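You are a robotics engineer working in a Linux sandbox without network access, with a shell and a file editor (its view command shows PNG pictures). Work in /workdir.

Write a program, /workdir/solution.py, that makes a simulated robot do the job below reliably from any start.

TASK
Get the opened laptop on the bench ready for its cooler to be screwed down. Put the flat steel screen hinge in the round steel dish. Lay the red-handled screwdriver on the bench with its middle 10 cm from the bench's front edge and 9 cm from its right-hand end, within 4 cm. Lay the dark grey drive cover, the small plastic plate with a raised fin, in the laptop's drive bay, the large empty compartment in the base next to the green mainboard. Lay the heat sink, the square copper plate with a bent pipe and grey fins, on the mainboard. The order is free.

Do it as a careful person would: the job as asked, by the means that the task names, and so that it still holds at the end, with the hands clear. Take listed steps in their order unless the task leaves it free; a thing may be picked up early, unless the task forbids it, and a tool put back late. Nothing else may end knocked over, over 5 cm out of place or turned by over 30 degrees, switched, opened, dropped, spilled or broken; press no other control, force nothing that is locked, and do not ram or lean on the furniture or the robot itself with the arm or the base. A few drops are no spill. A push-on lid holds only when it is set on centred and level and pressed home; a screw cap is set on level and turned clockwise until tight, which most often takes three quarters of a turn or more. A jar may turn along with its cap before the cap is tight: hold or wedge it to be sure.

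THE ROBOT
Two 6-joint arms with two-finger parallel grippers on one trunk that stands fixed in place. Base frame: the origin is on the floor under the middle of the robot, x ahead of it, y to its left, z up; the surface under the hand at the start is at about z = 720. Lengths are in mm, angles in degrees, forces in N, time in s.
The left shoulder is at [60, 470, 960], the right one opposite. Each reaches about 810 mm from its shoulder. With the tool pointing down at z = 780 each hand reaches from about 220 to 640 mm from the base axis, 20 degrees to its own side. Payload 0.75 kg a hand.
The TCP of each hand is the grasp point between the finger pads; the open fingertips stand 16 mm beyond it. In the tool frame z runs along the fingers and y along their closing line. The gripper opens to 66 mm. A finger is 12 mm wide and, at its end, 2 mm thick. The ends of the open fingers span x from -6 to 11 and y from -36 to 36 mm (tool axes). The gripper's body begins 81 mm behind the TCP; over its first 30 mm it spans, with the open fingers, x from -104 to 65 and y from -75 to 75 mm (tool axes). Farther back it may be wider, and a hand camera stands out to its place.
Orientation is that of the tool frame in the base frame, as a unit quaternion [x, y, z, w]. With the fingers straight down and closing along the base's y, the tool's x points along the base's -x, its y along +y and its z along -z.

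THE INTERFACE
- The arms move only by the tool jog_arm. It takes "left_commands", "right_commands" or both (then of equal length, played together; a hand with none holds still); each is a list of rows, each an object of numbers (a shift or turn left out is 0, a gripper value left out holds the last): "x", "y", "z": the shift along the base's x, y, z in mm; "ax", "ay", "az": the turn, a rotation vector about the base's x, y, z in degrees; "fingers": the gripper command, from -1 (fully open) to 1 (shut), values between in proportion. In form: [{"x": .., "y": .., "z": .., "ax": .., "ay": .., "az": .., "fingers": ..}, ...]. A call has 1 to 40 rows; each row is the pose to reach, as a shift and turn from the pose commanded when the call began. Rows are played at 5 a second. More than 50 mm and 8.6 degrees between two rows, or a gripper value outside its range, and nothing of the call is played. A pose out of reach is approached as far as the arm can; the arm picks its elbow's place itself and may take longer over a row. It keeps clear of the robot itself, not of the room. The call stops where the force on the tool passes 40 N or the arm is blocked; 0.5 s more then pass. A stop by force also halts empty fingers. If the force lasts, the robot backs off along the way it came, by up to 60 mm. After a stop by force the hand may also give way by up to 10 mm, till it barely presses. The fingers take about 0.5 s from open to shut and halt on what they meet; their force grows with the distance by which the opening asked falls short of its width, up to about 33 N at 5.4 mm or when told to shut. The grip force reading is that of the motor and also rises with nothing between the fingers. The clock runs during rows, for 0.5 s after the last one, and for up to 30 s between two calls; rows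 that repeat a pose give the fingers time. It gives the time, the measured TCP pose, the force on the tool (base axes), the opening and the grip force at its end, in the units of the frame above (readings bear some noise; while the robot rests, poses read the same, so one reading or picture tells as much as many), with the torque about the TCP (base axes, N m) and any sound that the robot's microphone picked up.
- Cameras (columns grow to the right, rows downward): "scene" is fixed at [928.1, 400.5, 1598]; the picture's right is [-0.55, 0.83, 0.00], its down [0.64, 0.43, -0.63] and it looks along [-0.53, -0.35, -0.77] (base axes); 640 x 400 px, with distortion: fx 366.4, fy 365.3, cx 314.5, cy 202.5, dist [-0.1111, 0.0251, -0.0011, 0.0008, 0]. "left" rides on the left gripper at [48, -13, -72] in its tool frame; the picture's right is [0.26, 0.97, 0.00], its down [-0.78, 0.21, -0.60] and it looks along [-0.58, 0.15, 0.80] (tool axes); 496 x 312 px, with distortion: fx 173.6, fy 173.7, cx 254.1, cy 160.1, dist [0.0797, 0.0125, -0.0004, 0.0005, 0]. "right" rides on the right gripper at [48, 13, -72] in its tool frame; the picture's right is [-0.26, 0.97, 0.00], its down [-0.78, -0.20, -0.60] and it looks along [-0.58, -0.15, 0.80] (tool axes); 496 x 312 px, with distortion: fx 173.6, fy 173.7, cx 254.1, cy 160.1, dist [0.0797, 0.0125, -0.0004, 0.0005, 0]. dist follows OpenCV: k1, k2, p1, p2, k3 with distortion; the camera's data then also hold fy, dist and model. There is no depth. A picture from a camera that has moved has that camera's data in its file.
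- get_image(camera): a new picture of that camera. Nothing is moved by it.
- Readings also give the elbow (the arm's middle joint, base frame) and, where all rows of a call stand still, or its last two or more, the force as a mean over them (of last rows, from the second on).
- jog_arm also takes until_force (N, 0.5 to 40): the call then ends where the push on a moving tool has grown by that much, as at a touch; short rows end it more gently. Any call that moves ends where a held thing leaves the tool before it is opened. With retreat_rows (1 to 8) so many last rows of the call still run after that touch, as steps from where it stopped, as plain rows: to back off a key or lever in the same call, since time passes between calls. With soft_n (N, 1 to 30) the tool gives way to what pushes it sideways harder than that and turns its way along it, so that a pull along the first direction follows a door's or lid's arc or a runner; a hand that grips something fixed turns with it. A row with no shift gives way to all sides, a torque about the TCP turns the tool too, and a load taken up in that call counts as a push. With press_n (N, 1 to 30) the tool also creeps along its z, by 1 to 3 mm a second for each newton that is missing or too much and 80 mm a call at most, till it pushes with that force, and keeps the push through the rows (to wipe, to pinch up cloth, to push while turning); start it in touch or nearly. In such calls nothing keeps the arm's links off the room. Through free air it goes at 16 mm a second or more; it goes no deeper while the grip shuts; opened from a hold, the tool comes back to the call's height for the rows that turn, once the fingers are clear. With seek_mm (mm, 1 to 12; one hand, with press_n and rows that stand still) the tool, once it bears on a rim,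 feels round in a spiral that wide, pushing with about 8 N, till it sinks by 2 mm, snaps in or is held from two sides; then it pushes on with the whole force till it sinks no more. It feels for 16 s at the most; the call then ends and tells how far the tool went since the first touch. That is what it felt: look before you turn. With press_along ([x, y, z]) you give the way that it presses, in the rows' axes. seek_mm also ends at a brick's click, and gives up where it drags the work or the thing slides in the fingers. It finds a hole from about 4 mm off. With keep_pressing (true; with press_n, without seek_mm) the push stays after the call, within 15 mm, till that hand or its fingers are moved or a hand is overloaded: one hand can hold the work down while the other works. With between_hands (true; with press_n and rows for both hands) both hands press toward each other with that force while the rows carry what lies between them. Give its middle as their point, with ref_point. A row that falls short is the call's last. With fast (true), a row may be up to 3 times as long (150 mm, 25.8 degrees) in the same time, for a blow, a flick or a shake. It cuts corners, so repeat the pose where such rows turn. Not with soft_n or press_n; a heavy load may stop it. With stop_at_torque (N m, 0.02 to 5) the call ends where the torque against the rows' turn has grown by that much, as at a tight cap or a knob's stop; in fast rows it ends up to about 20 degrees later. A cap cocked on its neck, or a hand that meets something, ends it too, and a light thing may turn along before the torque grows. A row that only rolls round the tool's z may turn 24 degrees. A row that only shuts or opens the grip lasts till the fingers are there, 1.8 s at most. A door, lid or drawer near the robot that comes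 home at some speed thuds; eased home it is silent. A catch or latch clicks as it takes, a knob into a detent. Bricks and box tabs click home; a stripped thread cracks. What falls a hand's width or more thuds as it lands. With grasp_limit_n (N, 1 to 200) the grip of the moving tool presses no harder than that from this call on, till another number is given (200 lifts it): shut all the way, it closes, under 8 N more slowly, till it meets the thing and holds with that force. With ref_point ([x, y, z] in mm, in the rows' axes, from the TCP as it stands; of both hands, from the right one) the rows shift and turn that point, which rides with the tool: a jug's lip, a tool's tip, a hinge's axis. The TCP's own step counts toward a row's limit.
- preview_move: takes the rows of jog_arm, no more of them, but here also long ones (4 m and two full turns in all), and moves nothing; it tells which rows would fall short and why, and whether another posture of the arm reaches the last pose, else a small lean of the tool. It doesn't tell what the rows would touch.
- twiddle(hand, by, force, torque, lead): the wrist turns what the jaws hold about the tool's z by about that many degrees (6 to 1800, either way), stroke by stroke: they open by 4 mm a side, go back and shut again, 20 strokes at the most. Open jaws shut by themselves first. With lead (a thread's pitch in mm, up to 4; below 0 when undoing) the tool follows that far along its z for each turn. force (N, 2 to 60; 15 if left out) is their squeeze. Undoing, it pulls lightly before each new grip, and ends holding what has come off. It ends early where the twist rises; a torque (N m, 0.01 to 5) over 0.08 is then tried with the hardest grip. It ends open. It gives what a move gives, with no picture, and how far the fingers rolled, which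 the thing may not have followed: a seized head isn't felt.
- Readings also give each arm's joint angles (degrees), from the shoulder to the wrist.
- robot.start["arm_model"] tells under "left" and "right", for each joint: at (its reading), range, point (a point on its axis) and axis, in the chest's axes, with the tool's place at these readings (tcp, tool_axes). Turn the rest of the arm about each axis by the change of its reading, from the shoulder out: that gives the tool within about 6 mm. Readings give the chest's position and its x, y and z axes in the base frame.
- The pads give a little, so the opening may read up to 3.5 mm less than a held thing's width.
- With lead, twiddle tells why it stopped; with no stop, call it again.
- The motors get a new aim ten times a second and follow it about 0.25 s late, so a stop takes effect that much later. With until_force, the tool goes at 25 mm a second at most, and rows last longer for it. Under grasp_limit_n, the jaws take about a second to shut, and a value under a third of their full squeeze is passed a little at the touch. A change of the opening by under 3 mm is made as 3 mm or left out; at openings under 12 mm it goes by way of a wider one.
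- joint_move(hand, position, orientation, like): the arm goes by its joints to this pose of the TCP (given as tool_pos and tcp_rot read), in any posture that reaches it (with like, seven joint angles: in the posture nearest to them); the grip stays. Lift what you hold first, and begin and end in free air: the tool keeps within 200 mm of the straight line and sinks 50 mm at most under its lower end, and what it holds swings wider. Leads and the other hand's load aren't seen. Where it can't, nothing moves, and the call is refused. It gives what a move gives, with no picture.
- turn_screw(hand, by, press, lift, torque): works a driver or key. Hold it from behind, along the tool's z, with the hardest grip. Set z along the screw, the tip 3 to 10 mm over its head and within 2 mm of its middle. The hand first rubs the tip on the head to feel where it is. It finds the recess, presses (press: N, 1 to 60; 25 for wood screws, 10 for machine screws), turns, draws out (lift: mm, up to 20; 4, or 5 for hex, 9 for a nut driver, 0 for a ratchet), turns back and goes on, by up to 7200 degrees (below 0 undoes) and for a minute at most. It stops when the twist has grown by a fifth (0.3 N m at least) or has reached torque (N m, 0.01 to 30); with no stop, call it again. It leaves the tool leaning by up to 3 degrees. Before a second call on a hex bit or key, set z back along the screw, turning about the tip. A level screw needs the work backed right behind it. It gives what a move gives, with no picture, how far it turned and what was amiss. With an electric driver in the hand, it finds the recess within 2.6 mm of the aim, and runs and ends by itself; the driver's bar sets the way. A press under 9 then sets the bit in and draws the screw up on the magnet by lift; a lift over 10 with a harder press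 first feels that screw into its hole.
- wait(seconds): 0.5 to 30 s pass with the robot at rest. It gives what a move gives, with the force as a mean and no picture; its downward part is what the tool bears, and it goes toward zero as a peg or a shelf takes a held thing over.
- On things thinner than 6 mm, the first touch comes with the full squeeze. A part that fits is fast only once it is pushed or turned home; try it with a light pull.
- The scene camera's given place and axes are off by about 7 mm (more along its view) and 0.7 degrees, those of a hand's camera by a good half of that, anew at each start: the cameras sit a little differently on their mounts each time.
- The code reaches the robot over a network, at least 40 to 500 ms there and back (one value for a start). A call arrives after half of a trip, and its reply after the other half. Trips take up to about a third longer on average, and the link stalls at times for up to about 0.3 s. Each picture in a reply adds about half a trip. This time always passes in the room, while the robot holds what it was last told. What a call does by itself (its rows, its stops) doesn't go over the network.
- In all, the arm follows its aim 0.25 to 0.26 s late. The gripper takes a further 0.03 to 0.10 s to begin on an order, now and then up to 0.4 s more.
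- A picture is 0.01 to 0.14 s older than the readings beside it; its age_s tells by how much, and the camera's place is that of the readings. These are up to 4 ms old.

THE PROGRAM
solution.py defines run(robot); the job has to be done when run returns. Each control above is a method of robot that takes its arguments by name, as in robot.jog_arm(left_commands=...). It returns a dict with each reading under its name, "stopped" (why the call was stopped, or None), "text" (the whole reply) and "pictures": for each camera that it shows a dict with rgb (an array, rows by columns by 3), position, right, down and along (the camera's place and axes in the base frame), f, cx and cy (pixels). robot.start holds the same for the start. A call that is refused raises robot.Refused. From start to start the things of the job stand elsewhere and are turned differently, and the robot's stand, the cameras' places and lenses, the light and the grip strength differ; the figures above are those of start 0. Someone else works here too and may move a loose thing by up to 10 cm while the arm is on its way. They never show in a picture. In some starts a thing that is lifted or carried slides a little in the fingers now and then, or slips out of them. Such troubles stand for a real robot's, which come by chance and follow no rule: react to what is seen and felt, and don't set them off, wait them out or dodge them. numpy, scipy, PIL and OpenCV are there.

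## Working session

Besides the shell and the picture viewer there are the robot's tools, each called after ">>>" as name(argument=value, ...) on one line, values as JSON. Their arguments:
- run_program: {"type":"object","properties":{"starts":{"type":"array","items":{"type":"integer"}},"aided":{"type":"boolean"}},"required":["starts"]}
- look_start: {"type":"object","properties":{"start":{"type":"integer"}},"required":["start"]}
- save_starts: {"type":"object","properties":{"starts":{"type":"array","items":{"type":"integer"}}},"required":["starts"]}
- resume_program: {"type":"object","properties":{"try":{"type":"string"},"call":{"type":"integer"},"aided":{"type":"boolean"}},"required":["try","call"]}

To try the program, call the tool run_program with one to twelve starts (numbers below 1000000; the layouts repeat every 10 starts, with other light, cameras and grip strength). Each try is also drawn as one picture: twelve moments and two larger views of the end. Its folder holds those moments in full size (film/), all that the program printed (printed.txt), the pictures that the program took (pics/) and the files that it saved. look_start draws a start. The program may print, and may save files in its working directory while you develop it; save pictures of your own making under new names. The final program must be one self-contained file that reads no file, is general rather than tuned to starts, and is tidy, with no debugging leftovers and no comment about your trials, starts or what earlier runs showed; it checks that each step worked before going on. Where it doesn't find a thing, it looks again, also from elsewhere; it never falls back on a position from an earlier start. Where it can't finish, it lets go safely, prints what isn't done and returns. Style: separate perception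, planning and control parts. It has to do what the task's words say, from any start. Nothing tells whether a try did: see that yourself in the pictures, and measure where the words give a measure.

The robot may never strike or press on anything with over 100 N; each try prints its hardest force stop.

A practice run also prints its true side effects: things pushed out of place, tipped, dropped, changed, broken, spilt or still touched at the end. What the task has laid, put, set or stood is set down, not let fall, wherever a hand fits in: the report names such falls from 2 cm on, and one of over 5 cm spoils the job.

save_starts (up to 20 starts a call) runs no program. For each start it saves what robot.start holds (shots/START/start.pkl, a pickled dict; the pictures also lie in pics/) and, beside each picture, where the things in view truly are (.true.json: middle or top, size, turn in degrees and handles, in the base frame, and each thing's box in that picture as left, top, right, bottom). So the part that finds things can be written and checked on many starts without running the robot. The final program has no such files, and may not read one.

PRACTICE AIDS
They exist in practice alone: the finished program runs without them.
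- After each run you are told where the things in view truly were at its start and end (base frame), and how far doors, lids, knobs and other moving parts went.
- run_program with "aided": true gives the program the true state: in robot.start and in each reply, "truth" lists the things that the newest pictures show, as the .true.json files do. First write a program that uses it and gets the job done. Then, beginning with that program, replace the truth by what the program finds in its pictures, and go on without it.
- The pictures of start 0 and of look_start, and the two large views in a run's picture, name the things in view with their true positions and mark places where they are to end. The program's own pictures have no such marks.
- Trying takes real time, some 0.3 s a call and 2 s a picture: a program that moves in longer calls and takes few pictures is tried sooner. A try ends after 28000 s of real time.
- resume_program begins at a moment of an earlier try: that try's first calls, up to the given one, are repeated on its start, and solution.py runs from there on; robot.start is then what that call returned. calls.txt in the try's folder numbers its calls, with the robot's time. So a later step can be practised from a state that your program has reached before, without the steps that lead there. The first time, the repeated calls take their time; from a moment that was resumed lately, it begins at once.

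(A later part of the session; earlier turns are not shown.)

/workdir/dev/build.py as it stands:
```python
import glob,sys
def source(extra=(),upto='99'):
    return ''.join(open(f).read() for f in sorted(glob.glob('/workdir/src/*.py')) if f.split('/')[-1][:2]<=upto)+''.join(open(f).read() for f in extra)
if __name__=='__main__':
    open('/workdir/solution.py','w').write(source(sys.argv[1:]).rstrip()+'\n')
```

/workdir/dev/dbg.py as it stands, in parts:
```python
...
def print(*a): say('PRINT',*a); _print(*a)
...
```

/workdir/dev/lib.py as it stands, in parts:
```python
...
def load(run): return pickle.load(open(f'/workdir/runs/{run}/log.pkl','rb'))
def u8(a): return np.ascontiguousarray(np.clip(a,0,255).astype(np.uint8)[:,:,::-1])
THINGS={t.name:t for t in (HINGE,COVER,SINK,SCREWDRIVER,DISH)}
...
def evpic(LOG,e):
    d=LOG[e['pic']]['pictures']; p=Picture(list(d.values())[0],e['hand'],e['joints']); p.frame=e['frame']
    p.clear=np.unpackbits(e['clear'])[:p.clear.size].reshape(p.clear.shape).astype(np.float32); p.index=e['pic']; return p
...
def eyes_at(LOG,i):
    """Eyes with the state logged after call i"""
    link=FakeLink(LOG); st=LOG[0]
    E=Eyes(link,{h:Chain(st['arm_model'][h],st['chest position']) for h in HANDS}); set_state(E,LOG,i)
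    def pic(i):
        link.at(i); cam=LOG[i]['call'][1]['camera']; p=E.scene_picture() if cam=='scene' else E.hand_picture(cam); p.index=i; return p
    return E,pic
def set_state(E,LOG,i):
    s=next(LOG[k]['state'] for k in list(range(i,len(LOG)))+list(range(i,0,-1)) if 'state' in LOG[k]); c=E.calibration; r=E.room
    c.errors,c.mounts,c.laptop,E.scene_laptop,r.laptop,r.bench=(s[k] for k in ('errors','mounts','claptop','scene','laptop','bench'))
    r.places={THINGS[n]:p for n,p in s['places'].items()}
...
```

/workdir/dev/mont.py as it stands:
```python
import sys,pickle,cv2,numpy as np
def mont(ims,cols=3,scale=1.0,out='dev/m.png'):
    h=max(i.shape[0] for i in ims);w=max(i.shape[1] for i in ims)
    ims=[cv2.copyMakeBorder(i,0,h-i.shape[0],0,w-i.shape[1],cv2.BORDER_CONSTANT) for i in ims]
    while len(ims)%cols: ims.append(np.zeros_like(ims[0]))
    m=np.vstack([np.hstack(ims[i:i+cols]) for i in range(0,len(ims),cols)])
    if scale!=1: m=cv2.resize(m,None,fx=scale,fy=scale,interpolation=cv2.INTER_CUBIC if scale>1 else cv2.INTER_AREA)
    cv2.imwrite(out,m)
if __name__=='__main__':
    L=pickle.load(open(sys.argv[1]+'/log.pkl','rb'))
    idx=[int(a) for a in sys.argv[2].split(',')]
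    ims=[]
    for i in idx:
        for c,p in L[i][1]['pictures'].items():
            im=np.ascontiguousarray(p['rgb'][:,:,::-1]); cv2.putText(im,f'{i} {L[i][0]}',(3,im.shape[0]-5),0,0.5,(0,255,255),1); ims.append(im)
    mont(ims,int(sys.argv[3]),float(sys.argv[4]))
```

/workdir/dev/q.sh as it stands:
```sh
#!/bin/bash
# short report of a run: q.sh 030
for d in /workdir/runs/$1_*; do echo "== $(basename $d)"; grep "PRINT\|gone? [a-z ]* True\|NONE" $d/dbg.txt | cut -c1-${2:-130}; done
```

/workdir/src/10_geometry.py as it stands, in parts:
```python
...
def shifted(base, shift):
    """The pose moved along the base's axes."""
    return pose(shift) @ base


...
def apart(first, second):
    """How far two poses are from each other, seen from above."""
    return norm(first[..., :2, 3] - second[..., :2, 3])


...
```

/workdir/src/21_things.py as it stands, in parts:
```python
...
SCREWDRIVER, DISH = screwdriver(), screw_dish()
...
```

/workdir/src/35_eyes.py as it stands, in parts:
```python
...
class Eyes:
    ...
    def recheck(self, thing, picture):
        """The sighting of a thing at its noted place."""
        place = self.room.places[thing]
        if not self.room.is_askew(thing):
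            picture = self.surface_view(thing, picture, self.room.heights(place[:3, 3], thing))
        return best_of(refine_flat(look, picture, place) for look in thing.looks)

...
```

>>> run_program(starts=[153,157,151,152,160,164], aided=true)

```text
start 153: the program ran to its end; ended at 336 s after 163 calls; force stops 0; side effects: none; picture: runs/030_start153/film.png
truly, at the start (base frame, mm): steel screen hinge middle [415.0, -55.0, 739.0], turned -90.0 degrees; screw dish middle [464.0, -213.0, 741.0], turned -158.0 degrees; red screwdriver middle [646.0, -194.0, 729.0], turned -173.0 degrees; repair bench top [688.0, 383.0, 720.0], turned -90.0 degrees; grey drive cover middle [609.0, 319.0, 733.0], turned 52.0 degrees; laptop drive bay top [483.0, 168.0, 723.0], turned -90.0 degrees; copper heat sink middle [438.0, 363.0, 725.0], turned -87.0 degrees; green mainboard middle [474.0, 18.0, 734.0], turned -90.0 degrees; opened laptop middle [501.0, 70.0, 731.0], turned -90.0 degrees; laptop screen lid middle [691.0, 69.0, 835.0], turned to 124.0 degrees (shut 0.0, open 124.0); silver fan rotor middle [582.0, 13.0, 743.0], turned to 0.0 degrees (shut 0.0, open 360.0); silver blower fan middle [588.0, 13.0, 742.0], turned -76.0 degrees
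truly, at the end (base frame, mm): steel screen hinge middle [464.0, -216.0, 737.0], turned -119.0 degrees; screw dish middle [464.0, -213.0, 741.0], turned -158.0 degrees; red screwdriver middle [428.0, -341.0, 728.0], turned 165.0 degrees; repair bench top [688.0, 383.0, 720.0], turned -90.0 degrees; grey drive cover middle [476.0, 173.0, 735.0], turned 91.0 degrees; laptop drive bay top [483.0, 168.0, 723.0], turned -90.0 degrees; copper heat sink middle [477.0, 4.0, 742.0], turned 46.0 degrees; green mainboard middle [474.0, 18.0, 734.0], turned -90.0 degrees
truly, parts that move: laptop screen lid turns from 0 (shut) to 124 (open) degrees: 124 at the start, 124 to 124 on the way, 124 at the end; silver fan rotor turns from 0 (shut) to 360 (open) degrees: 0 at the start, 0 to 0 on the way, 0 at the end; mainboard start button slides from 0 (shut) to 1 (open) mm: -0 at the start, -0 to -0 on the way, -0 at the end
All four things are at their places.
calls 164 pics 51 cpu 74

start 157: the program ran to its end; ended at 440 s after 220 calls; force stops 0; side effects: none; picture: runs/030_start157/film.png
truly, at the start (base frame, mm): steel screen hinge middle [415.0, -55.0, 739.0], turned -90.0 degrees; screw dish middle [451.0, -325.0, 741.0], turned 168.0 degrees; red screwdriver middle [620.0, -251.0, 729.0], turned 64.0 degrees; repair bench top [688.0, 384.0, 720.0], turned -90.0 degrees; grey drive cover middle [616.0, 388.0, 733.0], turned -137.0 degrees; laptop drive bay top [483.0, 168.0, 723.0], turned -90.0 degrees; copper heat sink middle [400.0, 407.0, 725.0], turned -62.0 degrees; green mainboard middle [474.0, 18.0, 734.0], turned -90.0 degrees; silver fan rotor middle [582.0, 13.0, 743.0], turned to 0.0 degrees (shut 0.0, open 360.0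); silver blower fan middle [588.0, 13.0, 742.0], turned -76.0 degrees; opened laptop middle [501.0, 70.0, 731.0], turned -90.0 degrees; laptop screen lid middle [691.0, 70.0, 835.0], turned to 124.0 degrees (shut 0.0, open 124.0)
truly, at the end (base frame, mm): steel screen hinge middle [459.0, -300.0, 737.0], turned -149.0 degrees; screw dish middle [461.0, -298.0, 741.0], turned 170.0 degrees; red screwdriver middle [424.0, -368.0, 728.0], turned 165.0 degrees; grey drive cover middle [491.0, 163.0, 735.0], turned -90.0 degrees; laptop drive bay top [483.0, 168.0, 723.0], turned -90.0 degrees; copper heat sink middle [479.0, 6.0, 742.0], turned 48.0 degrees; green mainboard middle [474.0, 19.0, 734.0], turned -90.0 degrees
truly, parts that move: silver fan rotor turns from 0 (shut) to 360 (open) degrees: 0 at the start, 0 to 0 on the way, 0 at the end; laptop screen lid turns from 0 (shut) to 124 (open) degrees: 124 at the start, 124 to 124.2 on the way, 124.2 at the end; mainboard start button slides from 0 (shut) to 1 (open) mm: -0 at the start, -0 to -0 on the way, -0 at the end
All four things are at their places.
calls 221 pics 71 cpu 91

start 151: the program ran to its end; ended at 543 s after 291 calls; force stops 0; side effects: none; picture: runs/030_start151/film.png
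truly, at the start (base frame, mm): steel screen hinge middle [365.0, -55.0, 739.0], turned -90.0 degrees; screw dish middle [383.0, -329.0, 741.0], turned -164.0 degrees; red screwdriver middle [558.0, -172.0, 729.0], turned -38.0 degrees; repair bench top [638.0, 383.0, 720.0], turned -90.0 degrees; grey drive cover middle [567.0, 423.0, 733.0], turned -107.0 degrees; laptop drive bay top [433.0, 168.0, 723.0], turned -90.0 degrees; copper heat sink middle [407.0, 355.0, 725.0], turned 102.0 degrees; green mainboard middle [424.0, 18.0, 734.0], turned -90.0 degrees; opened laptop middle [451.0, 70.0, 731.0], turned -90.0 degrees; silver fan rotor middle [532.0, 13.0, 743.0], turned to 0.0 degrees (shut 0.0, open 360.0); laptop screen lid middle [641.0, 69.0, 835.0], turned to 124.0 degrees (shut 0.0, open 124.0); silver blower fan middle [538.0, 13.0, 742.0], turned -76.0 degrees
truly, at the end (base frame, mm): steel screen hinge middle [398.0, -293.0, 737.0], turned -121.0 degrees; screw dish middle [396.0, -293.0, 741.0], turned -168.0 degrees; red screwdriver middle [370.0, -360.0, 728.0], turned 166.0 degrees; grey drive cover middle [439.0, 164.0, 735.0], turned -90.0 degrees; laptop drive bay top [433.0, 168.0, 723.0], turned -90.0 degrees; copper heat sink middle [432.0, 3.0, 742.0], turned 48.0 degrees; green mainboard middle [424.0, 18.0, 734.0], turned -90.0 degrees
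truly, parts that move: silver fan rotor turns from 0 (shut) to 360 (open) degrees: 0 at the start, 0 to 0 on the way, 0 at the end; laptop screen lid turns from 0 (shut) to 124 (open) degrees: 124 at the start, 124 to 124.3 on the way, 124.3 at the end; mainboard start button slides from 0 (shut) to 1 (open) mm: -0 at the start, -0 to -0 on the way, -0 at the end
screwdriver: the right hand stopped in row 5 (right hand): the held thing left the tool; the commanded pose is now the measured one
screwdriver: the right hand stopped in row 5 (right hand): the held thing left the tool; the commanded pose is now the measured one
All four things are at their places.
calls 292 pics 80 cpu 97

start 152: the program ran to its end; ended at 298 s after 157 calls; force stops 0; side effects: none; picture: runs/030_start152/film.png
truly, at the start (base frame, mm): steel screen hinge middle [315.0, -55.0, 739.0], turned -90.0 degrees; screw dish middle [290.0, -262.0, 741.0], turned 14.0 degrees; red screwdriver middle [585.0, -194.0, 729.0], turned -67.0 degrees; repair bench top [588.0, 383.0, 720.0], turned -90.0 degrees; grey drive cover middle [475.0, 379.0, 733.0], turned 175.0 degrees; laptop drive bay top [383.0, 168.0, 723.0], turned -90.0 degrees; copper heat sink middle [319.0, 482.0, 725.0], turned 45.0 degrees; green mainboard middle [374.0, 18.0, 734.0], turned -90.0 degrees; silver fan rotor middle [482.0, 13.0, 743.0], turned to 0.0 degrees (shut 0.0, open 360.0); silver blower fan middle [488.0, 13.0, 742.0], turned -76.0 degrees; laptop screen lid middle [591.0, 69.0, 835.0], turned to 124.0 degrees (shut 0.0, open 124.0); opened laptop middle [401.0, 70.0, 731.0], turned -90.0 degrees; white ribbon cable middle [582.0, -381.0, 721.0], its own corners [[548.0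, -367.0, 720.0], [609.0, -405.0, 720.0], [616.0, -395.0, 720.0], [555.0, -357.0, 720.0]], 100% lying open; small steel bracket middle [676.0, -321.0, 721.0], turned -60.0 degrees
truly, at the end (base frame, mm): steel screen hinge middle [289.0, -264.0, 737.0], turned -119.0 degrees; screw dish middle [290.0, -262.0, 741.0], turned 14.0 degrees; red screwdriver middle [332.0, -363.0, 728.0], turned 1.0 degrees; grey drive cover middle [374.0, 169.0, 735.0], turned 90.0 degrees; laptop drive bay top [383.0, 168.0, 723.0], turned -90.0 degrees; copper heat sink middle [381.0, 6.0, 742.0], turned 47.0 degrees; green mainboard middle [374.0, 17.0, 734.0], turned -90.0 degrees; white ribbon cable middle [582.0, -381.0, 721.0], its own corners [[548.0, -367.0, 720.0], [609.0, -405.0, 720.0], [616.0, -395.0, 720.0], [555.0, -357.0, 720.0]], 100% lying open
truly, parts that move: silver fan rotor turns from 0 (shut) to 360 (open) degrees: 0 at the start, 0 to 0 on the way, 0 at the end; laptop screen lid turns from 0 (shut) to 124 (open) degrees: 124 at the start, 124 to 124 on the way, 124 at the end; mainboard start button slides from 0 (shut) to 1 (open) mm: -0 at the start, -0 to -0 on the way, -0 at the end; grey fan rotor turns from 0 (shut) to 360 (open) degrees: 0 at the start, 0 to 0 on the way, 0 at the end
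All four things are at their places.
calls 158 pics 51 cpu 66

start 160: the program ran to its end; ended at 412 s after 199 calls; force stops 0; side effects: none; picture: runs/030_start160/film.png
truly, at the start (base frame, mm): steel screen hinge middle [365.0, -55.0, 739.0], turned -90.0 degrees; screw dish middle [385.0, -327.0, 741.0], turned 144.0 degrees; red screwdriver middle [584.0, -197.0, 729.0], turned -157.0 degrees; repair bench top [638.0, 383.0, 720.0], turned -90.0 degrees; grey drive cover middle [571.0, 440.0, 733.0], turned -121.0 degrees; laptop drive bay top [433.0, 168.0, 723.0], turned -90.0 degrees; copper heat sink middle [409.0, 367.0, 725.0], turned -66.0 degrees; green mainboard middle [424.0, 18.0, 734.0], turned -90.0 degrees; opened laptop middle [451.0, 70.0, 731.0], turned -90.0 degrees; silver fan rotor middle [532.0, 13.0, 743.0], turned to 0.0 degrees (shut 0.0, open 360.0); laptop screen lid middle [641.0, 69.0, 835.0], turned to 124.0 degrees (shut 0.0, open 124.0); silver blower fan middle [538.0, 13.0, 742.0], turned -76.0 degrees; white ribbon cable middle [632.0, -381.0, 721.0], its own corners [[598.0, -367.0, 720.0], [659.0, -405.0, 720.0], [666.0, -395.0, 720.0], [605.0, -357.0, 720.0]], 100% lying open
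truly, at the end (base frame, mm): steel screen hinge middle [406.0, -308.0, 737.0], turned -151.0 degrees; screw dish middle [406.0, -305.0, 741.0], turned 144.0 degrees; red screwdriver middle [366.0, -370.0, 728.0], turned -29.0 degrees; repair bench top [638.0, 383.0, 720.0], turned -90.0 degrees; grey drive cover middle [436.0, 160.0, 735.0], turned -90.0 degrees; laptop drive bay top [433.0, 168.0, 723.0], turned -90.0 degrees; copper heat sink middle [429.0, 1.0, 742.0], turned 47.0 degrees; green mainboard middle [424.0, 17.0, 734.0], turned -90.0 degrees
truly, parts that move: silver fan rotor turns from 0 (shut) to 360 (open) degrees: 0 at the start, 0 to 0 on the way, 0 at the end; laptop screen lid turns from 0 (shut) to 124 (open) degrees: 124 at the start, 124 to 124.3 on the way, 124.3 at the end; mainboard start button slides from 0 (shut) to 1 (open) mm: -0 at the start, -0 to -0 on the way, -0 at the end; grey fan rotor turns from 0 (shut) to 360 (open) degrees: 0 at the start, 0 to 0 on the way, 0 at the end
All four things are at their places.
calls 200 pics 59 cpu 73

start 164: the program ran to its end; ended at 383 s after 188 calls; force stops 0; side effects: none; picture: runs/030_start164/film.png
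truly, at the start (base frame, mm): steel screen hinge middle [365.0, -55.0, 739.0], turned -90.0 degrees; screw dish middle [381.0, -199.0, 741.0], turned -94.0 degrees; red screwdriver middle [577.0, -259.0, 729.0], turned 95.0 degrees; repair bench top [638.0, 383.0, 720.0], turned -90.0 degrees; grey drive cover middle [559.0, 309.0, 733.0], turned -88.0 degrees; laptop drive bay top [433.0, 168.0, 723.0], turned -90.0 degrees; copper heat sink middle [383.0, 446.0, 725.0], turned 2.0 degrees; green mainboard middle [424.0, 18.0, 734.0], turned -90.0 degrees; opened laptop middle [451.0, 70.0, 731.0], turned -90.0 degrees; laptop screen lid middle [641.0, 69.0, 835.0], turned to 124.0 degrees (shut 0.0, open 124.0); silver fan rotor middle [532.0, 13.0, 743.0], turned to 0.0 degrees (shut 0.0, open 360.0); silver blower fan middle [538.0, 13.0, 742.0], turned -76.0 degrees; white antenna wire middle [694.0, 254.0, 721.0]
truly, at the end (base frame, mm): steel screen hinge middle [381.0, -205.0, 737.0], turned -120.0 degrees; screw dish middle [381.0, -199.0, 741.0], turned -94.0 degrees; red screwdriver middle [373.0, -347.0, 728.0], turned 32.0 degrees; repair bench top [638.0, 383.0, 720.0], turned -90.0 degrees; grey drive cover middle [442.0, 167.0, 735.0], turned -91.0 degrees; laptop drive bay top [433.0, 168.0, 723.0], turned -90.0 degrees; copper heat sink middle [424.0, 3.0, 742.0], turned 47.0 degrees; green mainboard middle [424.0, 18.0, 734.0], turned -90.0 degrees
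truly, parts that move: laptop screen lid turns from 0 (shut) to 124 (open) degrees: 124 at the start, 124 to 124 on the way, 124 at the end; silver fan rotor turns from 0 (shut) to 360 (open) degrees: 0 at the start, 0 to 0 on the way, 0 at the end; mainboard start button slides from 0 (shut) to 1 (open) mm: -0 at the start, -0 to -0 on the way, -0 at the end; grey fan rotor turns from 0 (shut) to 360 (open) degrees: 0 at the start, 0 to 0 on the way, 0 at the end
screwdriver: the right hand stopped in row 1 (right hand): the held thing left the tool; the commanded pose is now the measured one
All four things are at their places.
calls 189 pics 60 cpu 84
```

```bash
cd /workdir/dev; ./q.sh 030 120 | grep -v "All four\|calls"; for t in hinge "drive cover" "heat sink" screwdriver dish; do echo "$t: $(grep -h "gone? $t" ../runs/030_*/dbg.txt | sed 's/.*gone? [a-z ]* \(True\|False\) //; s/  T.*//' | tr '\n' ';')"; done
```

```text
== 030_start151
[47] guess dish NONE next q0.30 s0.77  T [ 383. -329.  741.] y-164 t0 z720.0
[89] PRINT screwdriver: the right hand stopped in row 5 (right hand): the held thing left the tool; the commanded pose i
[122] PRINT screwdriver: the right hand stopped in row 5 (right hand): the held thing left the tool; the commanded pose 
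== 030_start152
== 030_start153
== 030_start157
[45] guess heat sink NONE next q0.84 s0.30  T [400. 407. 725.] y-62 t0 z719.0
[136] find heat sink NONE next q0.45 s0.51  T [400. 407. 725.] y-62 t0 z719.0
[138] find heat sink NONE next q0.56 s0.41  T [400. 407. 725.] y-62 t0 z719.0
[148] guess heat sink NONE next q0.55 s0.29  T [400. 407. 725.] y-62 t0 z719.0
[150] find heat sink NONE next q0.47 s0.62  T [400. 407. 725.] y-62 t0 z719.0
[152] find heat sink NONE next q0.76 s0.22  T [400. 407. 725.] y-62 t0 z719.0
[154] find heat sink NONE next q0.50 s0.69  T [400. 407. 725.] y-62 t0 z719.0
[156] find heat sink NONE next q0.43 s0.35  T [400. 407. 725.] y-62 t0 z719.0
[158] find heat sink NONE next q0.41 s0.47  T [400. 407. 725.] y-62 t0 z719.0
[160] find heat sink NONE next q0.49 s0.43  T [400. 407. 725.] y-62 t0 z719.0
== 030_start160
[47] guess dish NONE next q0.31 s0.75  T [ 385. -327.  741.] y144 t0 z720.0
[138] find heat sink NONE next q0.78 s0.39  T [379. 425. 725.] y-61 t0 z719.0
== 030_start164
[64] PRINT screwdriver: the right hand stopped in row 1 (right hand): the held thing left the tool; the commanded pose i
hinge: q0.89 s0.87 d0;q0.92 s0.85 d1;q0.93 s0.85 d0;q0.91 s0.95 d0;q0.90 s0.95 d0;q0.87 s0.95 d0;
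drive cover: q0.82 s0.87 d1;q0.87 s0.75 d0;q0.89 s0.83 d1;q0.88 s0.87 d0;q0.82 s0.87 d1;q0.90 s0.81 d0;
heat sink: q0.71 s0.59 d1;q0.72 s0.59 d1;q0.76 s0.60 d1;q0.83 s0.63 d1;q0.69 s0.56 d1;q0.74 s0.57 d0;
screwdriver: q0.68 s0.84 d1;q0.70 s1.00 d0;q0.71 s1.00 d1;q0.70 s0.83 d0;q0.66 s1.00 d0;q0.75 s1.00 d0;q0.70 s1.00 d0;q0.69 s1.00 d0;q0.74 s0.75 d0;
dish: q0.69 s0.55 d2;q0.92 s0.40 d3;q0.68 s0.54 d1;q0.70 s0.57 d1;q0.80 s0.55 d1;q0.82 s0.21 d3;q0.83 s0.55 d0;q0.77 s0.21 d5;q0.83 s0.54 d1;q0.92 s0.60 d1;q0.88 s0.40 d4;q0.75 s0.57 d2;q0.89 s0.51 d1;q0.93 s0.54 d1;q0.78 s0.20 d3;q0.76 s0.53 d1;q0.89 s0.48 d1;q0.87 s0.47 d2;q0.86 s0.49 d2;
```

```bash
cd /workdir/dev; cat > t105.py <<'E'
from lib import *
ims=[]
for run in ('030_start157','030_start152'):
    LOG,EV=load(run)
    idx=[i for i,d in enumerate(LOG[:48]) if d.get('call',('',))[0]=='get_image' and d['call'][1]['camera']=='left'][-2:]+[i for i,d in enumerate(LOG[:46]) if d.get('call',('',))[0]=='get_image' and d['call'][1]['camera']=='right'][-1:]
    for i in idx: ims.append(u8(list(LOG[i]['pictures'].values())[0]['rgb']))
mont(ims,3,1,'m.png')
E
python3 t105.py; cat > t106.py <<'E'
# sensitivity of the low look
from lib import *
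rng=np.random.default_rng(0); R={}
for f in sorted(glob.glob('/workdir/runs/030*/log.pkl')):
    LOG,EV=pickle.load(open(f,'rb')); E=None
    for e in EV:
        if e['kind']!='gone': continue
        if E is None: E,_=eyes_at(LOG,e['pic'])
        set_state(E,LOG,e['pic']-1); th=THINGS[e['thing']]; p=evpic(LOG,e); true=e['found'][0][0]
        if th is DISH and LOG[e['pic']-1][p.hand+'_gripper_width']<20: key='dish(held)'
        else: key=th.name
        for d in (0,4,7,10,15,25,50,90):
            for k in range(3 if d else 1):
                a=rng.uniform(0,7); E.room.places[th]=shifted(true,(d*np.cos(a),d*np.sin(a),0)); s=E.recheck(th,p)
                R.setdefault((key,d),[]).append((s.quality,s.share,apart(s.place,E.room.places[th])))
for q0,d0,s0 in ((0.42,10,0.35),(0.5,6,0.35),(0.5,6,0.15)):
    print(q0,d0,s0)
    for key in sorted({k for k,_ in R}):
        print('  ',key,[(d,round(float(np.mean([s>s0 and not(q>q0 and a<d0) for q,s,a in v])),2)) for (k,d),v in R.items() if k==key])
E
python3 t106.py
```

```text
0.42 10 0.35
   dish [(0, 0.0), (4, 0.0), (7, 0.0), (10, 0.24), (15, 0.95), (25, 0.9), (50, 0.9), (90, 0.52)]
   dish(held) [(0, 0.0), (4, 0.0), (7, 0.0), (10, 0.08), (15, 0.69), (25, 0.75), (50, 0.56), (90, 0.31)]
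   drive cover [(0, 0.0), (4, 0.0), (7, 0.0), (10, 0.39), (15, 0.72), (25, 0.94), (50, 0.94), (90, 0.61)]
   heat sink [(0, 0.0), (4, 0.0), (7, 0.0), (10, 0.11), (15, 1.0), (25, 1.0), (50, 0.67), (90, 0.61)]
   hinge [(0, 0.0), (4, 0.0), (7, 0.06), (10, 0.33), (15, 1.0), (25, 0.94), (50, 0.44), (90, 0.61)]
   screwdriver [(0, 0.0), (4, 0.0), (7, 0.0), (10, 0.19), (15, 1.0), (25, 0.78), (50, 0.48), (90, 0.26)]
0.5 6 0.35
   dish [(0, 0.0), (4, 0.0), (7, 0.95), (10, 1.0), (15, 1.0), (25, 1.0), (50, 0.9), (90, 0.52)]
   dish(held) [(0, 0.0), (4, 0.0), (7, 0.75), (10, 0.72), (15, 0.69), (25, 0.75), (50, 0.56), (90, 0.31)]
   drive cover [(0, 0.0), (4, 0.0), (7, 1.0), (10, 0.89), (15, 0.83), (25, 1.0), (50, 0.94), (90, 0.61)]
   heat sink [(0, 0.0), (4, 0.0), (7, 1.0), (10, 1.0), (15, 1.0), (25, 1.0), (50, 0.67), (90, 0.61)]
   hinge [(0, 0.0), (4, 0.0), (7, 1.0), (10, 1.0), (15, 1.0), (25, 0.94), (50, 0.44), (90, 0.61)]
   screwdriver [(0, 0.0), (4, 0.0), (7, 0.89), (10, 1.0), (15, 1.0), (25, 0.78), (50, 0.48), (90, 0.26)]
0.5 6 0.15
   dish [(0, 0.0), (4, 0.0), (7, 0.95), (10, 1.0), (15, 1.0), (25, 1.0), (50, 1.0), (90, 0.95)]
   dish(held) [(0, 0.0), (4, 0.0), (7, 1.0), (10, 0.94), (15, 0.92), (25, 0.94), (50, 0.89), (90, 0.81)]
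   drive cover [(0, 0.0), (4, 0.0), (7, 1.0), (10, 0.89), (15, 0.83), (25, 1.0), (50, 1.0), (90, 0.94)]
   heat sink [(0, 0.0), (4, 0.0), (7, 1.0), (10, 1.0), (15, 1.0), (25, 1.0), (50, 0.94), (90, 0.67)]
   hinge [(0, 0.0), (4, 0.0), (7, 1.0), (10, 1.0), (15, 1.0), (25, 1.0), (50, 0.89), (90, 0.78)]
   screwdriver [(0, 0.0), (4, 0.0), (7, 0.89), (10, 1.0), (15, 1.0), (25, 0.93), (50, 0.67), (90, 0.48)]
```

View /workdir/dev/m.png

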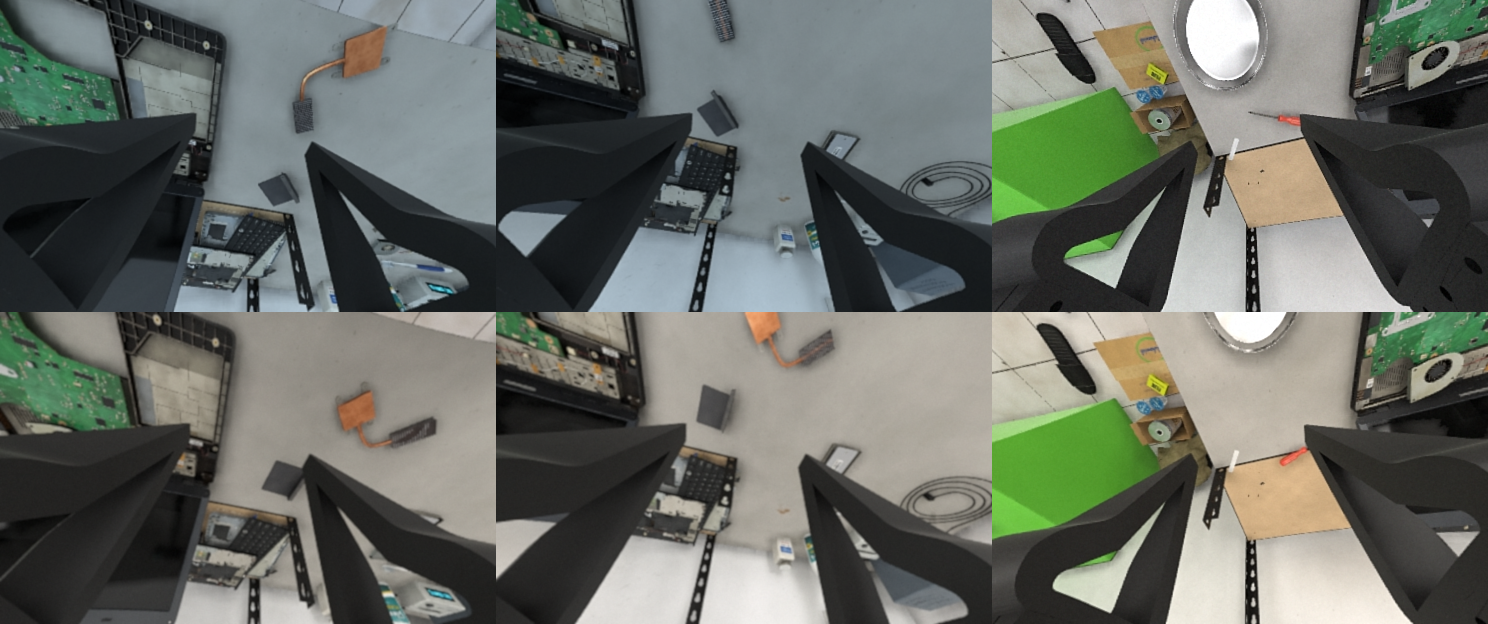

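```bash
cd /workdir/src; wc -l *; cat 70_job*
```

```text
   28 00_head.py
  233 10_geometry.py
   43 20_shapes.py
  177 21_things.py
   50 22_room.py
  128 30_picture.py
  113 31_board.py
  256 32_outline.py
   70 33_calib.py
   33 34_bench.py
  188 35_eyes.py
  177 50_plan.py
  127 51_tasks.py
  149 60_arm.py
  366 70_job.py
 2138 total
# ======================================================================================
# The job
# ======================================================================================

class Job:
    """Looks, moves one thing, and looks again, until each thing is seen at its place."""

    ATTEMPTS, ROUNDS = 6, 4
    # Views: the point in the laptop's frame, the camera's distance, the tool's yaw and its lean.
    BOARD_VIEWS = (((-30, -60), 250, 0, 0), ((-20, -50), 200, -50, 0), ((-30, -80), 180, 50, 20),
                   ((-10, -20), 220, 20, -10), ((-50, -90), 160, -20, 10), ((0, -40), 190, -85, 10),
                   ((-40, -70), 200, 85, 10), ((-10, -60), 170, 0, 35), ((-30, -60), 230, -35, 20))
    CORNER_VIEWS = (((-150, -450), 260, -50, -10), ((-130, -470), 230, 50, -10),
                    ((-170, -400), 280, 0, -10), ((-40, -520), 330, 20, -10),
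                    ((-170, -380), 260, -90, -10), ((0, -420), 250, 90, -10))
    # The yaws and leans from which a thing is examined, and the points of a search for a lost one.
    DIRECTIONS = ((0, -10), (-60, 20), (60, 20))
    SWEEP = ((-75, -110), (-20, 90), (-70, -290), (110, -290), (-70, -430), (110, -430),
             (-70, 290), (110, 290), (-70, 440), (110, 440), (-70, 590), (110, 590))

    def __init__(self, robot):
        self.link = Link(robot)
        start = robot.start
        chains = {hand: Chain(start["arm_model"][hand], start["chest position"]) for hand in HANDS}
        self.eyes = Eyes(self.link, chains)
        self.room = self.eyes.room
        self.arms = {hand: Arm(self.link, hand, self.eyes.calibration) for hand in HANDS}
        self.planners = {hand: Planner(hand, chains[hand], self.room, self.eyes.field_of_view(hand))
                         for hand in HANDS}
        dish_at_home = DishAtHome(self.room)
        self.tasks = [ScrewdriverToCorner(self.room, DishAside(self.room)), dish_at_home,
                      HingeIntoDish(self.room, dish_at_home), SinkOntoBoard(self.room),
                      CoverIntoBay(self.room)]
        self.undone = list(self.tasks)
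        self.parked, self.moves = set(), 0

    # ---- getting about

    def park(self, *hands):
        for hand in hands:
            if hand not in self.parked:
                self.drive(hand, self.arms[hand].rest)
                self.parked.add(hand)

    def drive(self, hand, joints, plan=None):
        """Takes a hand to a posture: open, or with the thing that it holds by the plan."""
        arm = self.arms[hand]
        opening = arm.opening if plan else FULL_OPENING
        path = self.planners[hand].route(arm.joints, joints, opening, plan)
        arm.follow(path, None if plan else opening)

    def go(self, hand, joints, plan=None):
        """The same, with the other hand out of its way."""
        self.park(HANDS[hand == HANDS[0]])
        self.parked.discard(hand)
        self.drive(hand, joints, plan)

    def go_to(self, hand, tool, plan=None):
        self.go(hand, self.arms[hand].chain.posture(tool)[0][0], plan)

    def look(self, hand, points, distance, **options):
        points = np.atleast_2d(points)
        self.go(hand, self.planners[hand].view(self.arms[hand].joints, points, distance, **options))
        return self.eyes.hand_picture(hand)

    def hand_for(self, point):
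        """The hand on that side; over the laptop, the one that is already at work."""
        at_work = [hand for hand in HANDS if hand not in self.parked]
        side = transform(inverse(self.room.laptop), point)[1]
        if len(at_work) == 1 and abs(side) < 170:
            return at_work[0]
        return "left" if side > 0 else "right"

    # ---- getting to know the room

    def survey(self):
        """Finds the laptop, calibrates both arms on it, and finds the bench and the things."""
        self.find_laptop()
        self.park(*HANDS)
        # What an arm hides at the start shows once it is parked, and the other way round.
        shots = [self.link.start["pictures"]["scene"], self.eyes.take("scene")]
        self.eyes.align_scene(shots)
        self.calibrate("left")
        sides = [self.view_side("left")]
        self.find_bench(self.calibrate("right"))
        sides.append(self.view_side("right"))
        self.find_things([self.eyes.scene_picture(shot) for shot in shots], sides)

    def view_side(self, hand):
        middle = transform(self.room.laptop, BESIDE_LAPTOP[hand])
        return self.look(hand, middle, 400, yaw=0, lean=0)

    def find_things(self, scenes, sides):
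        """Notes where the things beside the laptop seem to lie, and where the dish first stood."""
        overviews = scenes + [self.eyes.place_picture(picture) for picture in sides]
        for thing in (DISH, SINK, COVER, SCREWDRIVER):
            for place in self.eyes.guesses(thing, overviews)[:1]:
                self.room.places[thing] = place
        seen = self.room.dish_home = self.locate(DISH)
        for first in self.eyes.guesses(DISH, scenes, 1.15)[:1]:
            if 25 < apart(first, seen) < 130:
                self.room.dish_home = first

    def find_laptop(self):
        """Looks with each camera, and once more with the arms drawn back."""
        for _ in range(2):
            if any(self.eyes.find_laptop(camera) for camera in ("scene", *HANDS)):
                return
            for arm in self.arms.values():
                arm.follow(arm.chain.line(arm.joints, arm.rest, 35))
        raise Trouble("the laptop is not found")

    def find_bench(self, earlier):
        pictures = []
        for point, distance, yaw, lean in self.CORNER_VIEWS:
            middle = transform(self.room.laptop, (*point, 0))
            pictures.append(self.look("right", middle, distance, yaw=yaw, lean=lean))
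            if len(pictures) >= 3 and self.eyes.find_bench(pictures, earlier):
                return
        raise Trouble("the bench's corner is not found")

    def calibrate(self, hand):
        """Shows a hand's camera the mainboard from many sides, at last from over its own side."""
        self.park(hand)
        pictures, good = [self.eyes.hand_picture(hand)], 0
        for point, distance, yaw, lean in self.BOARD_VIEWS:
            middle = transform(self.room.laptop, (*point, BOARD_Z))
            pictures.append(self.look(hand, middle, distance, yaw=yaw, lean=lean))
            good += self.eyes.calibrate(pictures)
            self.planners[hand].field_of_view = self.eyes.field_of_view(hand)
            if good == 6:
                break
        if good < 3:
            raise Trouble(f"the {hand} hand's camera does not make out the mainboard")
        aside = transform(self.room.laptop, (-70, 200 if hand == "left" else -310, 0))
        pictures.append(self.look(hand, aside, 290, yaw=0, lean=0))
        self.eyes.calibrate(pictures)
        return pictures

    def views_of(self, thing, place, scale, directions):
        """Pictures of a thing's place from those of these yaws and leans that a hand gets to."""
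        hand, points, pictures = self.hand_for(place[:3, 3]), transform(place, thing.corners), []
        for yaw, lean in directions:
            with suppress(Trouble):
                pictures.append(self.look(hand, points, scale * thing.viewing, yaw=yaw, lean=lean))
        return pictures

    def look_for(self, thing, place, scale, lean):
        """Looks once for a thing that lies flat near a place."""
        for picture in self.views_of(thing, place, scale, [(None, lean)]):
            if self.room.is_on_laptop(place):
                self.eyes.follow_laptop(picture)
            return self.eyes.find(thing, picture, place[:3, 3])
        return None

    def examine(self, thing, place):
        """Looks from several sides, widely and then closely, for a thing that may lie askew."""
        for scale, reach, strictness in ((1.4, 130, 0.8), (1.0, 45, 0.95)):
            pictures = self.views_of(thing, place, scale, self.DIRECTIONS)
            if not pictures:
                return None
            seen = self.eyes.askew_sighting(thing, pictures, place[:3, 3], reach, scale)
            if seen is None or not seen.counts(strictness):
                return None
            place = self.room.laid(thing, seen.place)
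        differences = transform(place, thing.corners) - transform(seen.place, thing.corners)
        self.room.places[thing] = place if norm(differences).max() < 6 else seen.place
        return self.room.places[thing]

    def findings(self, thing, is_in_doubt):
        """Looks for a thing in one way after another, the likeliest first."""
        sweep = [self.room.laid(thing, self.room.laptop @ pose((x, y, 0))) for x, y in self.SWEEP]
        last = self.room.places.get(thing, sweep[0])
        if is_in_doubt:
            yield self.examine(thing, last)
        yield self.look_for(thing, last, 1.0, 10)
        yield self.look_for(thing, last, 1.1, -10)
        if not is_in_doubt and thing is not DISH:
            yield self.examine(thing, last)
        self.room.places.pop(thing, None)
        self.park(*HANDS)
        for place in self.eyes.guesses(thing, [self.eyes.scene_picture()])[:2]:
            yield self.look_for(thing, place, 1.0, 10)
        for place in sorted(sweep, key=lambda place: apart(place, last)):
            yield self.look_for(thing, place, 1.2, 0)

    def locate(self, thing, is_in_doubt=False):
        for place in self.findings(thing, is_in_doubt):
            if place is not None:
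                return place
        raise Trouble(f"the {thing.name} is not found")

    # ---- moving a thing

    def plan(self, task, place):
        goals = task.goals()
        plans = [planner.grasp(task.thing, place, goals, self.arms[hand].joints, task.failed_plans)
                 for hand, planner in self.planners.items()] if goals else []
        plans = [plan for plan in plans if plan.cost < Planner.BARRED]
        if not plans:
            raise Trouble(f"no hand can move the {task.thing.name}")
        return min(plans, key=lambda plan: plan.cost + 5 * (plan.hand in self.parked))

    def approach(self, task, place):
        """Brings a hand over the thing, and follows it if it has been moved meanwhile."""
        has_stayed = False
        for _ in range(3):
            plan = self.plan(task, place)
            self.go_to(plan.hand, raised(place @ plan.reach, HOVER))
            seen = self.eyes.find(task.thing, self.eyes.hand_picture(plan.hand), place[:3, 3])
            if seen is not None and is_near(seen, place):
                return plan, seen
            if seen is None and has_stayed:
                return plan, place
            earlier, place = place, self.locate(task.thing)
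            has_stayed = is_near(place, earlier)
        raise Trouble(f"the {task.thing.name} does not stay where it was seen")

    def take(self, plan, place, is_wary):
        """Shuts the fingers on the thing; if wary, only after a last look from close by."""
        arm, thing, tool = self.arms[plan.hand], plan.thing, place @ plan.reach
        # The lower finger of a rolled hand rises as it shuts, so the hand follows it down.
        dip = (plan.opening - plan.grip.width) / 2 * abs(tool[2, 1])
        arm.move(raised(tool, dip + 14), opening=plan.opening)
        if is_wary and self.eyes.is_gone(thing, self.eyes.hand_picture(plan.hand)):
            raise Trouble(f"the {thing.name} has been moved")
        arm.lower(raised(tool, dip))
        if arm.miss(tool)[2] > dip + 10:
            raise Trouble(f"the fingers do not get round the {thing.name}")
        if dip > 1.5:
            arm.move(raised(arm.tool, -dip), opening=plan.grip.width + 4)
        arm.set_fingers(0)
        if arm.is_empty or not plan.fits(arm.opening):
            raise Trouble(f"the fingers missed the {thing.name}")
        plan.hold = plan.hold @ inverse(tool) @ arm.tool

    def held(self, plan):
        """The pose of the thing between the fingers."""
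        return self.arms[plan.hand].tool @ inverse(plan.hold)

    def check_hold(self, plan):
        if self.arms[plan.hand].is_empty:
            raise Trouble(f"the {plan.thing.name} has slipped")

    def carry(self, plan, goal):
        """Takes the held thing to over its goal."""
        self.go_to(plan.hand, raised(goal @ plan.hold, HOVER), plan)
        self.check_hold(plan)

    def lay(self, plan, goal):
        arm, tool = self.arms[plan.hand], goal @ plan.hold
        arm.move(raised(tool, 22))
        arm.lower(tool)
        self.check_hold(plan)

    def deliver(self, plan):
        """Lifts the held thing and lays it at its goal, unless the dish there has been moved."""
        arm = self.arms[plan.hand]
        arm.move(raised(arm.tool, HOVER))
        self.carry(plan, plan.goal)
        if plan.thing in (HINGE, SCREWDRIVER):
            picture = self.eyes.hand_picture(plan.hand).without(plan.thing.bodies(self.held(plan)))
            if self.eyes.is_gone(DISH, picture):
                raise Trouble("the dish has been moved")
        self.lay(plan, plan.goal)

    def drag(self, plan):
        arm, tool = self.arms[plan.hand], plan.goal @ plan.hold
        for _ in range(3):
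            arm.move(tool, 8)
            if norm(arm.miss(tool)[:2]) < 2:
                break

    def put_back(self, plan, place):
        """Sets a thing that hangs in the air down where it came from, or else right below."""
        try:
            self.carry(plan, place)
        except Trouble:
            self.check_hold(plan)
            place = self.room.laid(plan.thing, self.held(plan))
        self.lay(plan, place)

    def let_go(self, plan, place):
        arm = self.arms[plan.hand]
        self.room.places[plan.thing] = self.room.laid(plan.thing, place)
        arm.set_fingers(max(plan.grip.loose, arm.opening + 8))
        arm.move(raised(arm.tool, HOVER))

    def break_off(self, task, plan, start):
        """Ends a move that went wrong, and notes where to look for the thing."""
        arm, place = self.arms[plan.hand], self.held(plan)
        if not arm.is_empty:
            task.failed_plans.append(plan)
            if place[2, 3] > self.room.laid(plan.thing, place)[2, 3] + 18:
                with suppress(Trouble):
                    self.put_back(plan, start)
                place = self.held(plan)
        if arm.is_empty and plan.thing is not DISH:
            # A thing that slips lands a little way back along the hand's path.
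            back = start[:3, 3] - place[:3, 3]
            task.has_fallen, place = True, shifted(place, back * min(1, 45 / (norm(back) + 1)))
        self.let_go(plan, place)

    def move_thing(self, task, place):
        plan, place = self.approach(task, place)
        self.moves += 1
        try:
            self.take(plan, place, is_wary=not task.failed_plans)
        except Trouble:
            task.failed_plans.append(plan)
            self.let_go(plan, place)
            raise
        try:
            (self.drag if plan.thing is DISH else self.deliver)(plan)
        except Trouble:
            self.break_off(task, plan, place)
            raise
        task.has_fallen = False
        self.let_go(plan, self.held(plan))

    # ---- the tasks

    def do(self, task):
        """Works at a task till its thing is seen at its place, laid and not fallen there."""
        for attempts_left in reversed(range(self.ATTEMPTS + 1)):
            try:
                place = self.locate(task.thing, task.is_in_doubt)
                task.is_in_doubt = False
                if task.is_done(place) and not (task.has_fallen and attempts_left):
                    return True
                is_prepared = task.preparation is None or self.do(task.preparation)
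                if not is_prepared and DISH not in self.room.places:
                    return False
                if attempts_left:
                    self.move_thing(task, place)
            except Trouble as trouble:
                print(f"{task.thing.name}: {trouble}")
                if task.thing not in self.room.places:
                    return False
                task.is_in_doubt = task.thing is not DISH
        return False

    def work(self):
        """Goes through the tasks until a whole round has moved nothing."""
        if self.room.dish_home is None:
            self.survey()
        for _ in range(self.ROUNDS):
            moves = self.moves
            self.undone = [task for task in self.tasks if not self.do(task)]
            if self.moves == moves:
                break
        self.park(*HANDS)

    def run(self):
        for _ in range(3):
            try:
                self.work()
                break
            except Trouble as trouble:
                print(trouble)
        undone = "; ".join(task.wording for task in self.undone)
        print(f"Not done: {undone}." if undone else "All four things are at their places.")


def run(robot):
    Job(robot).run()
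```

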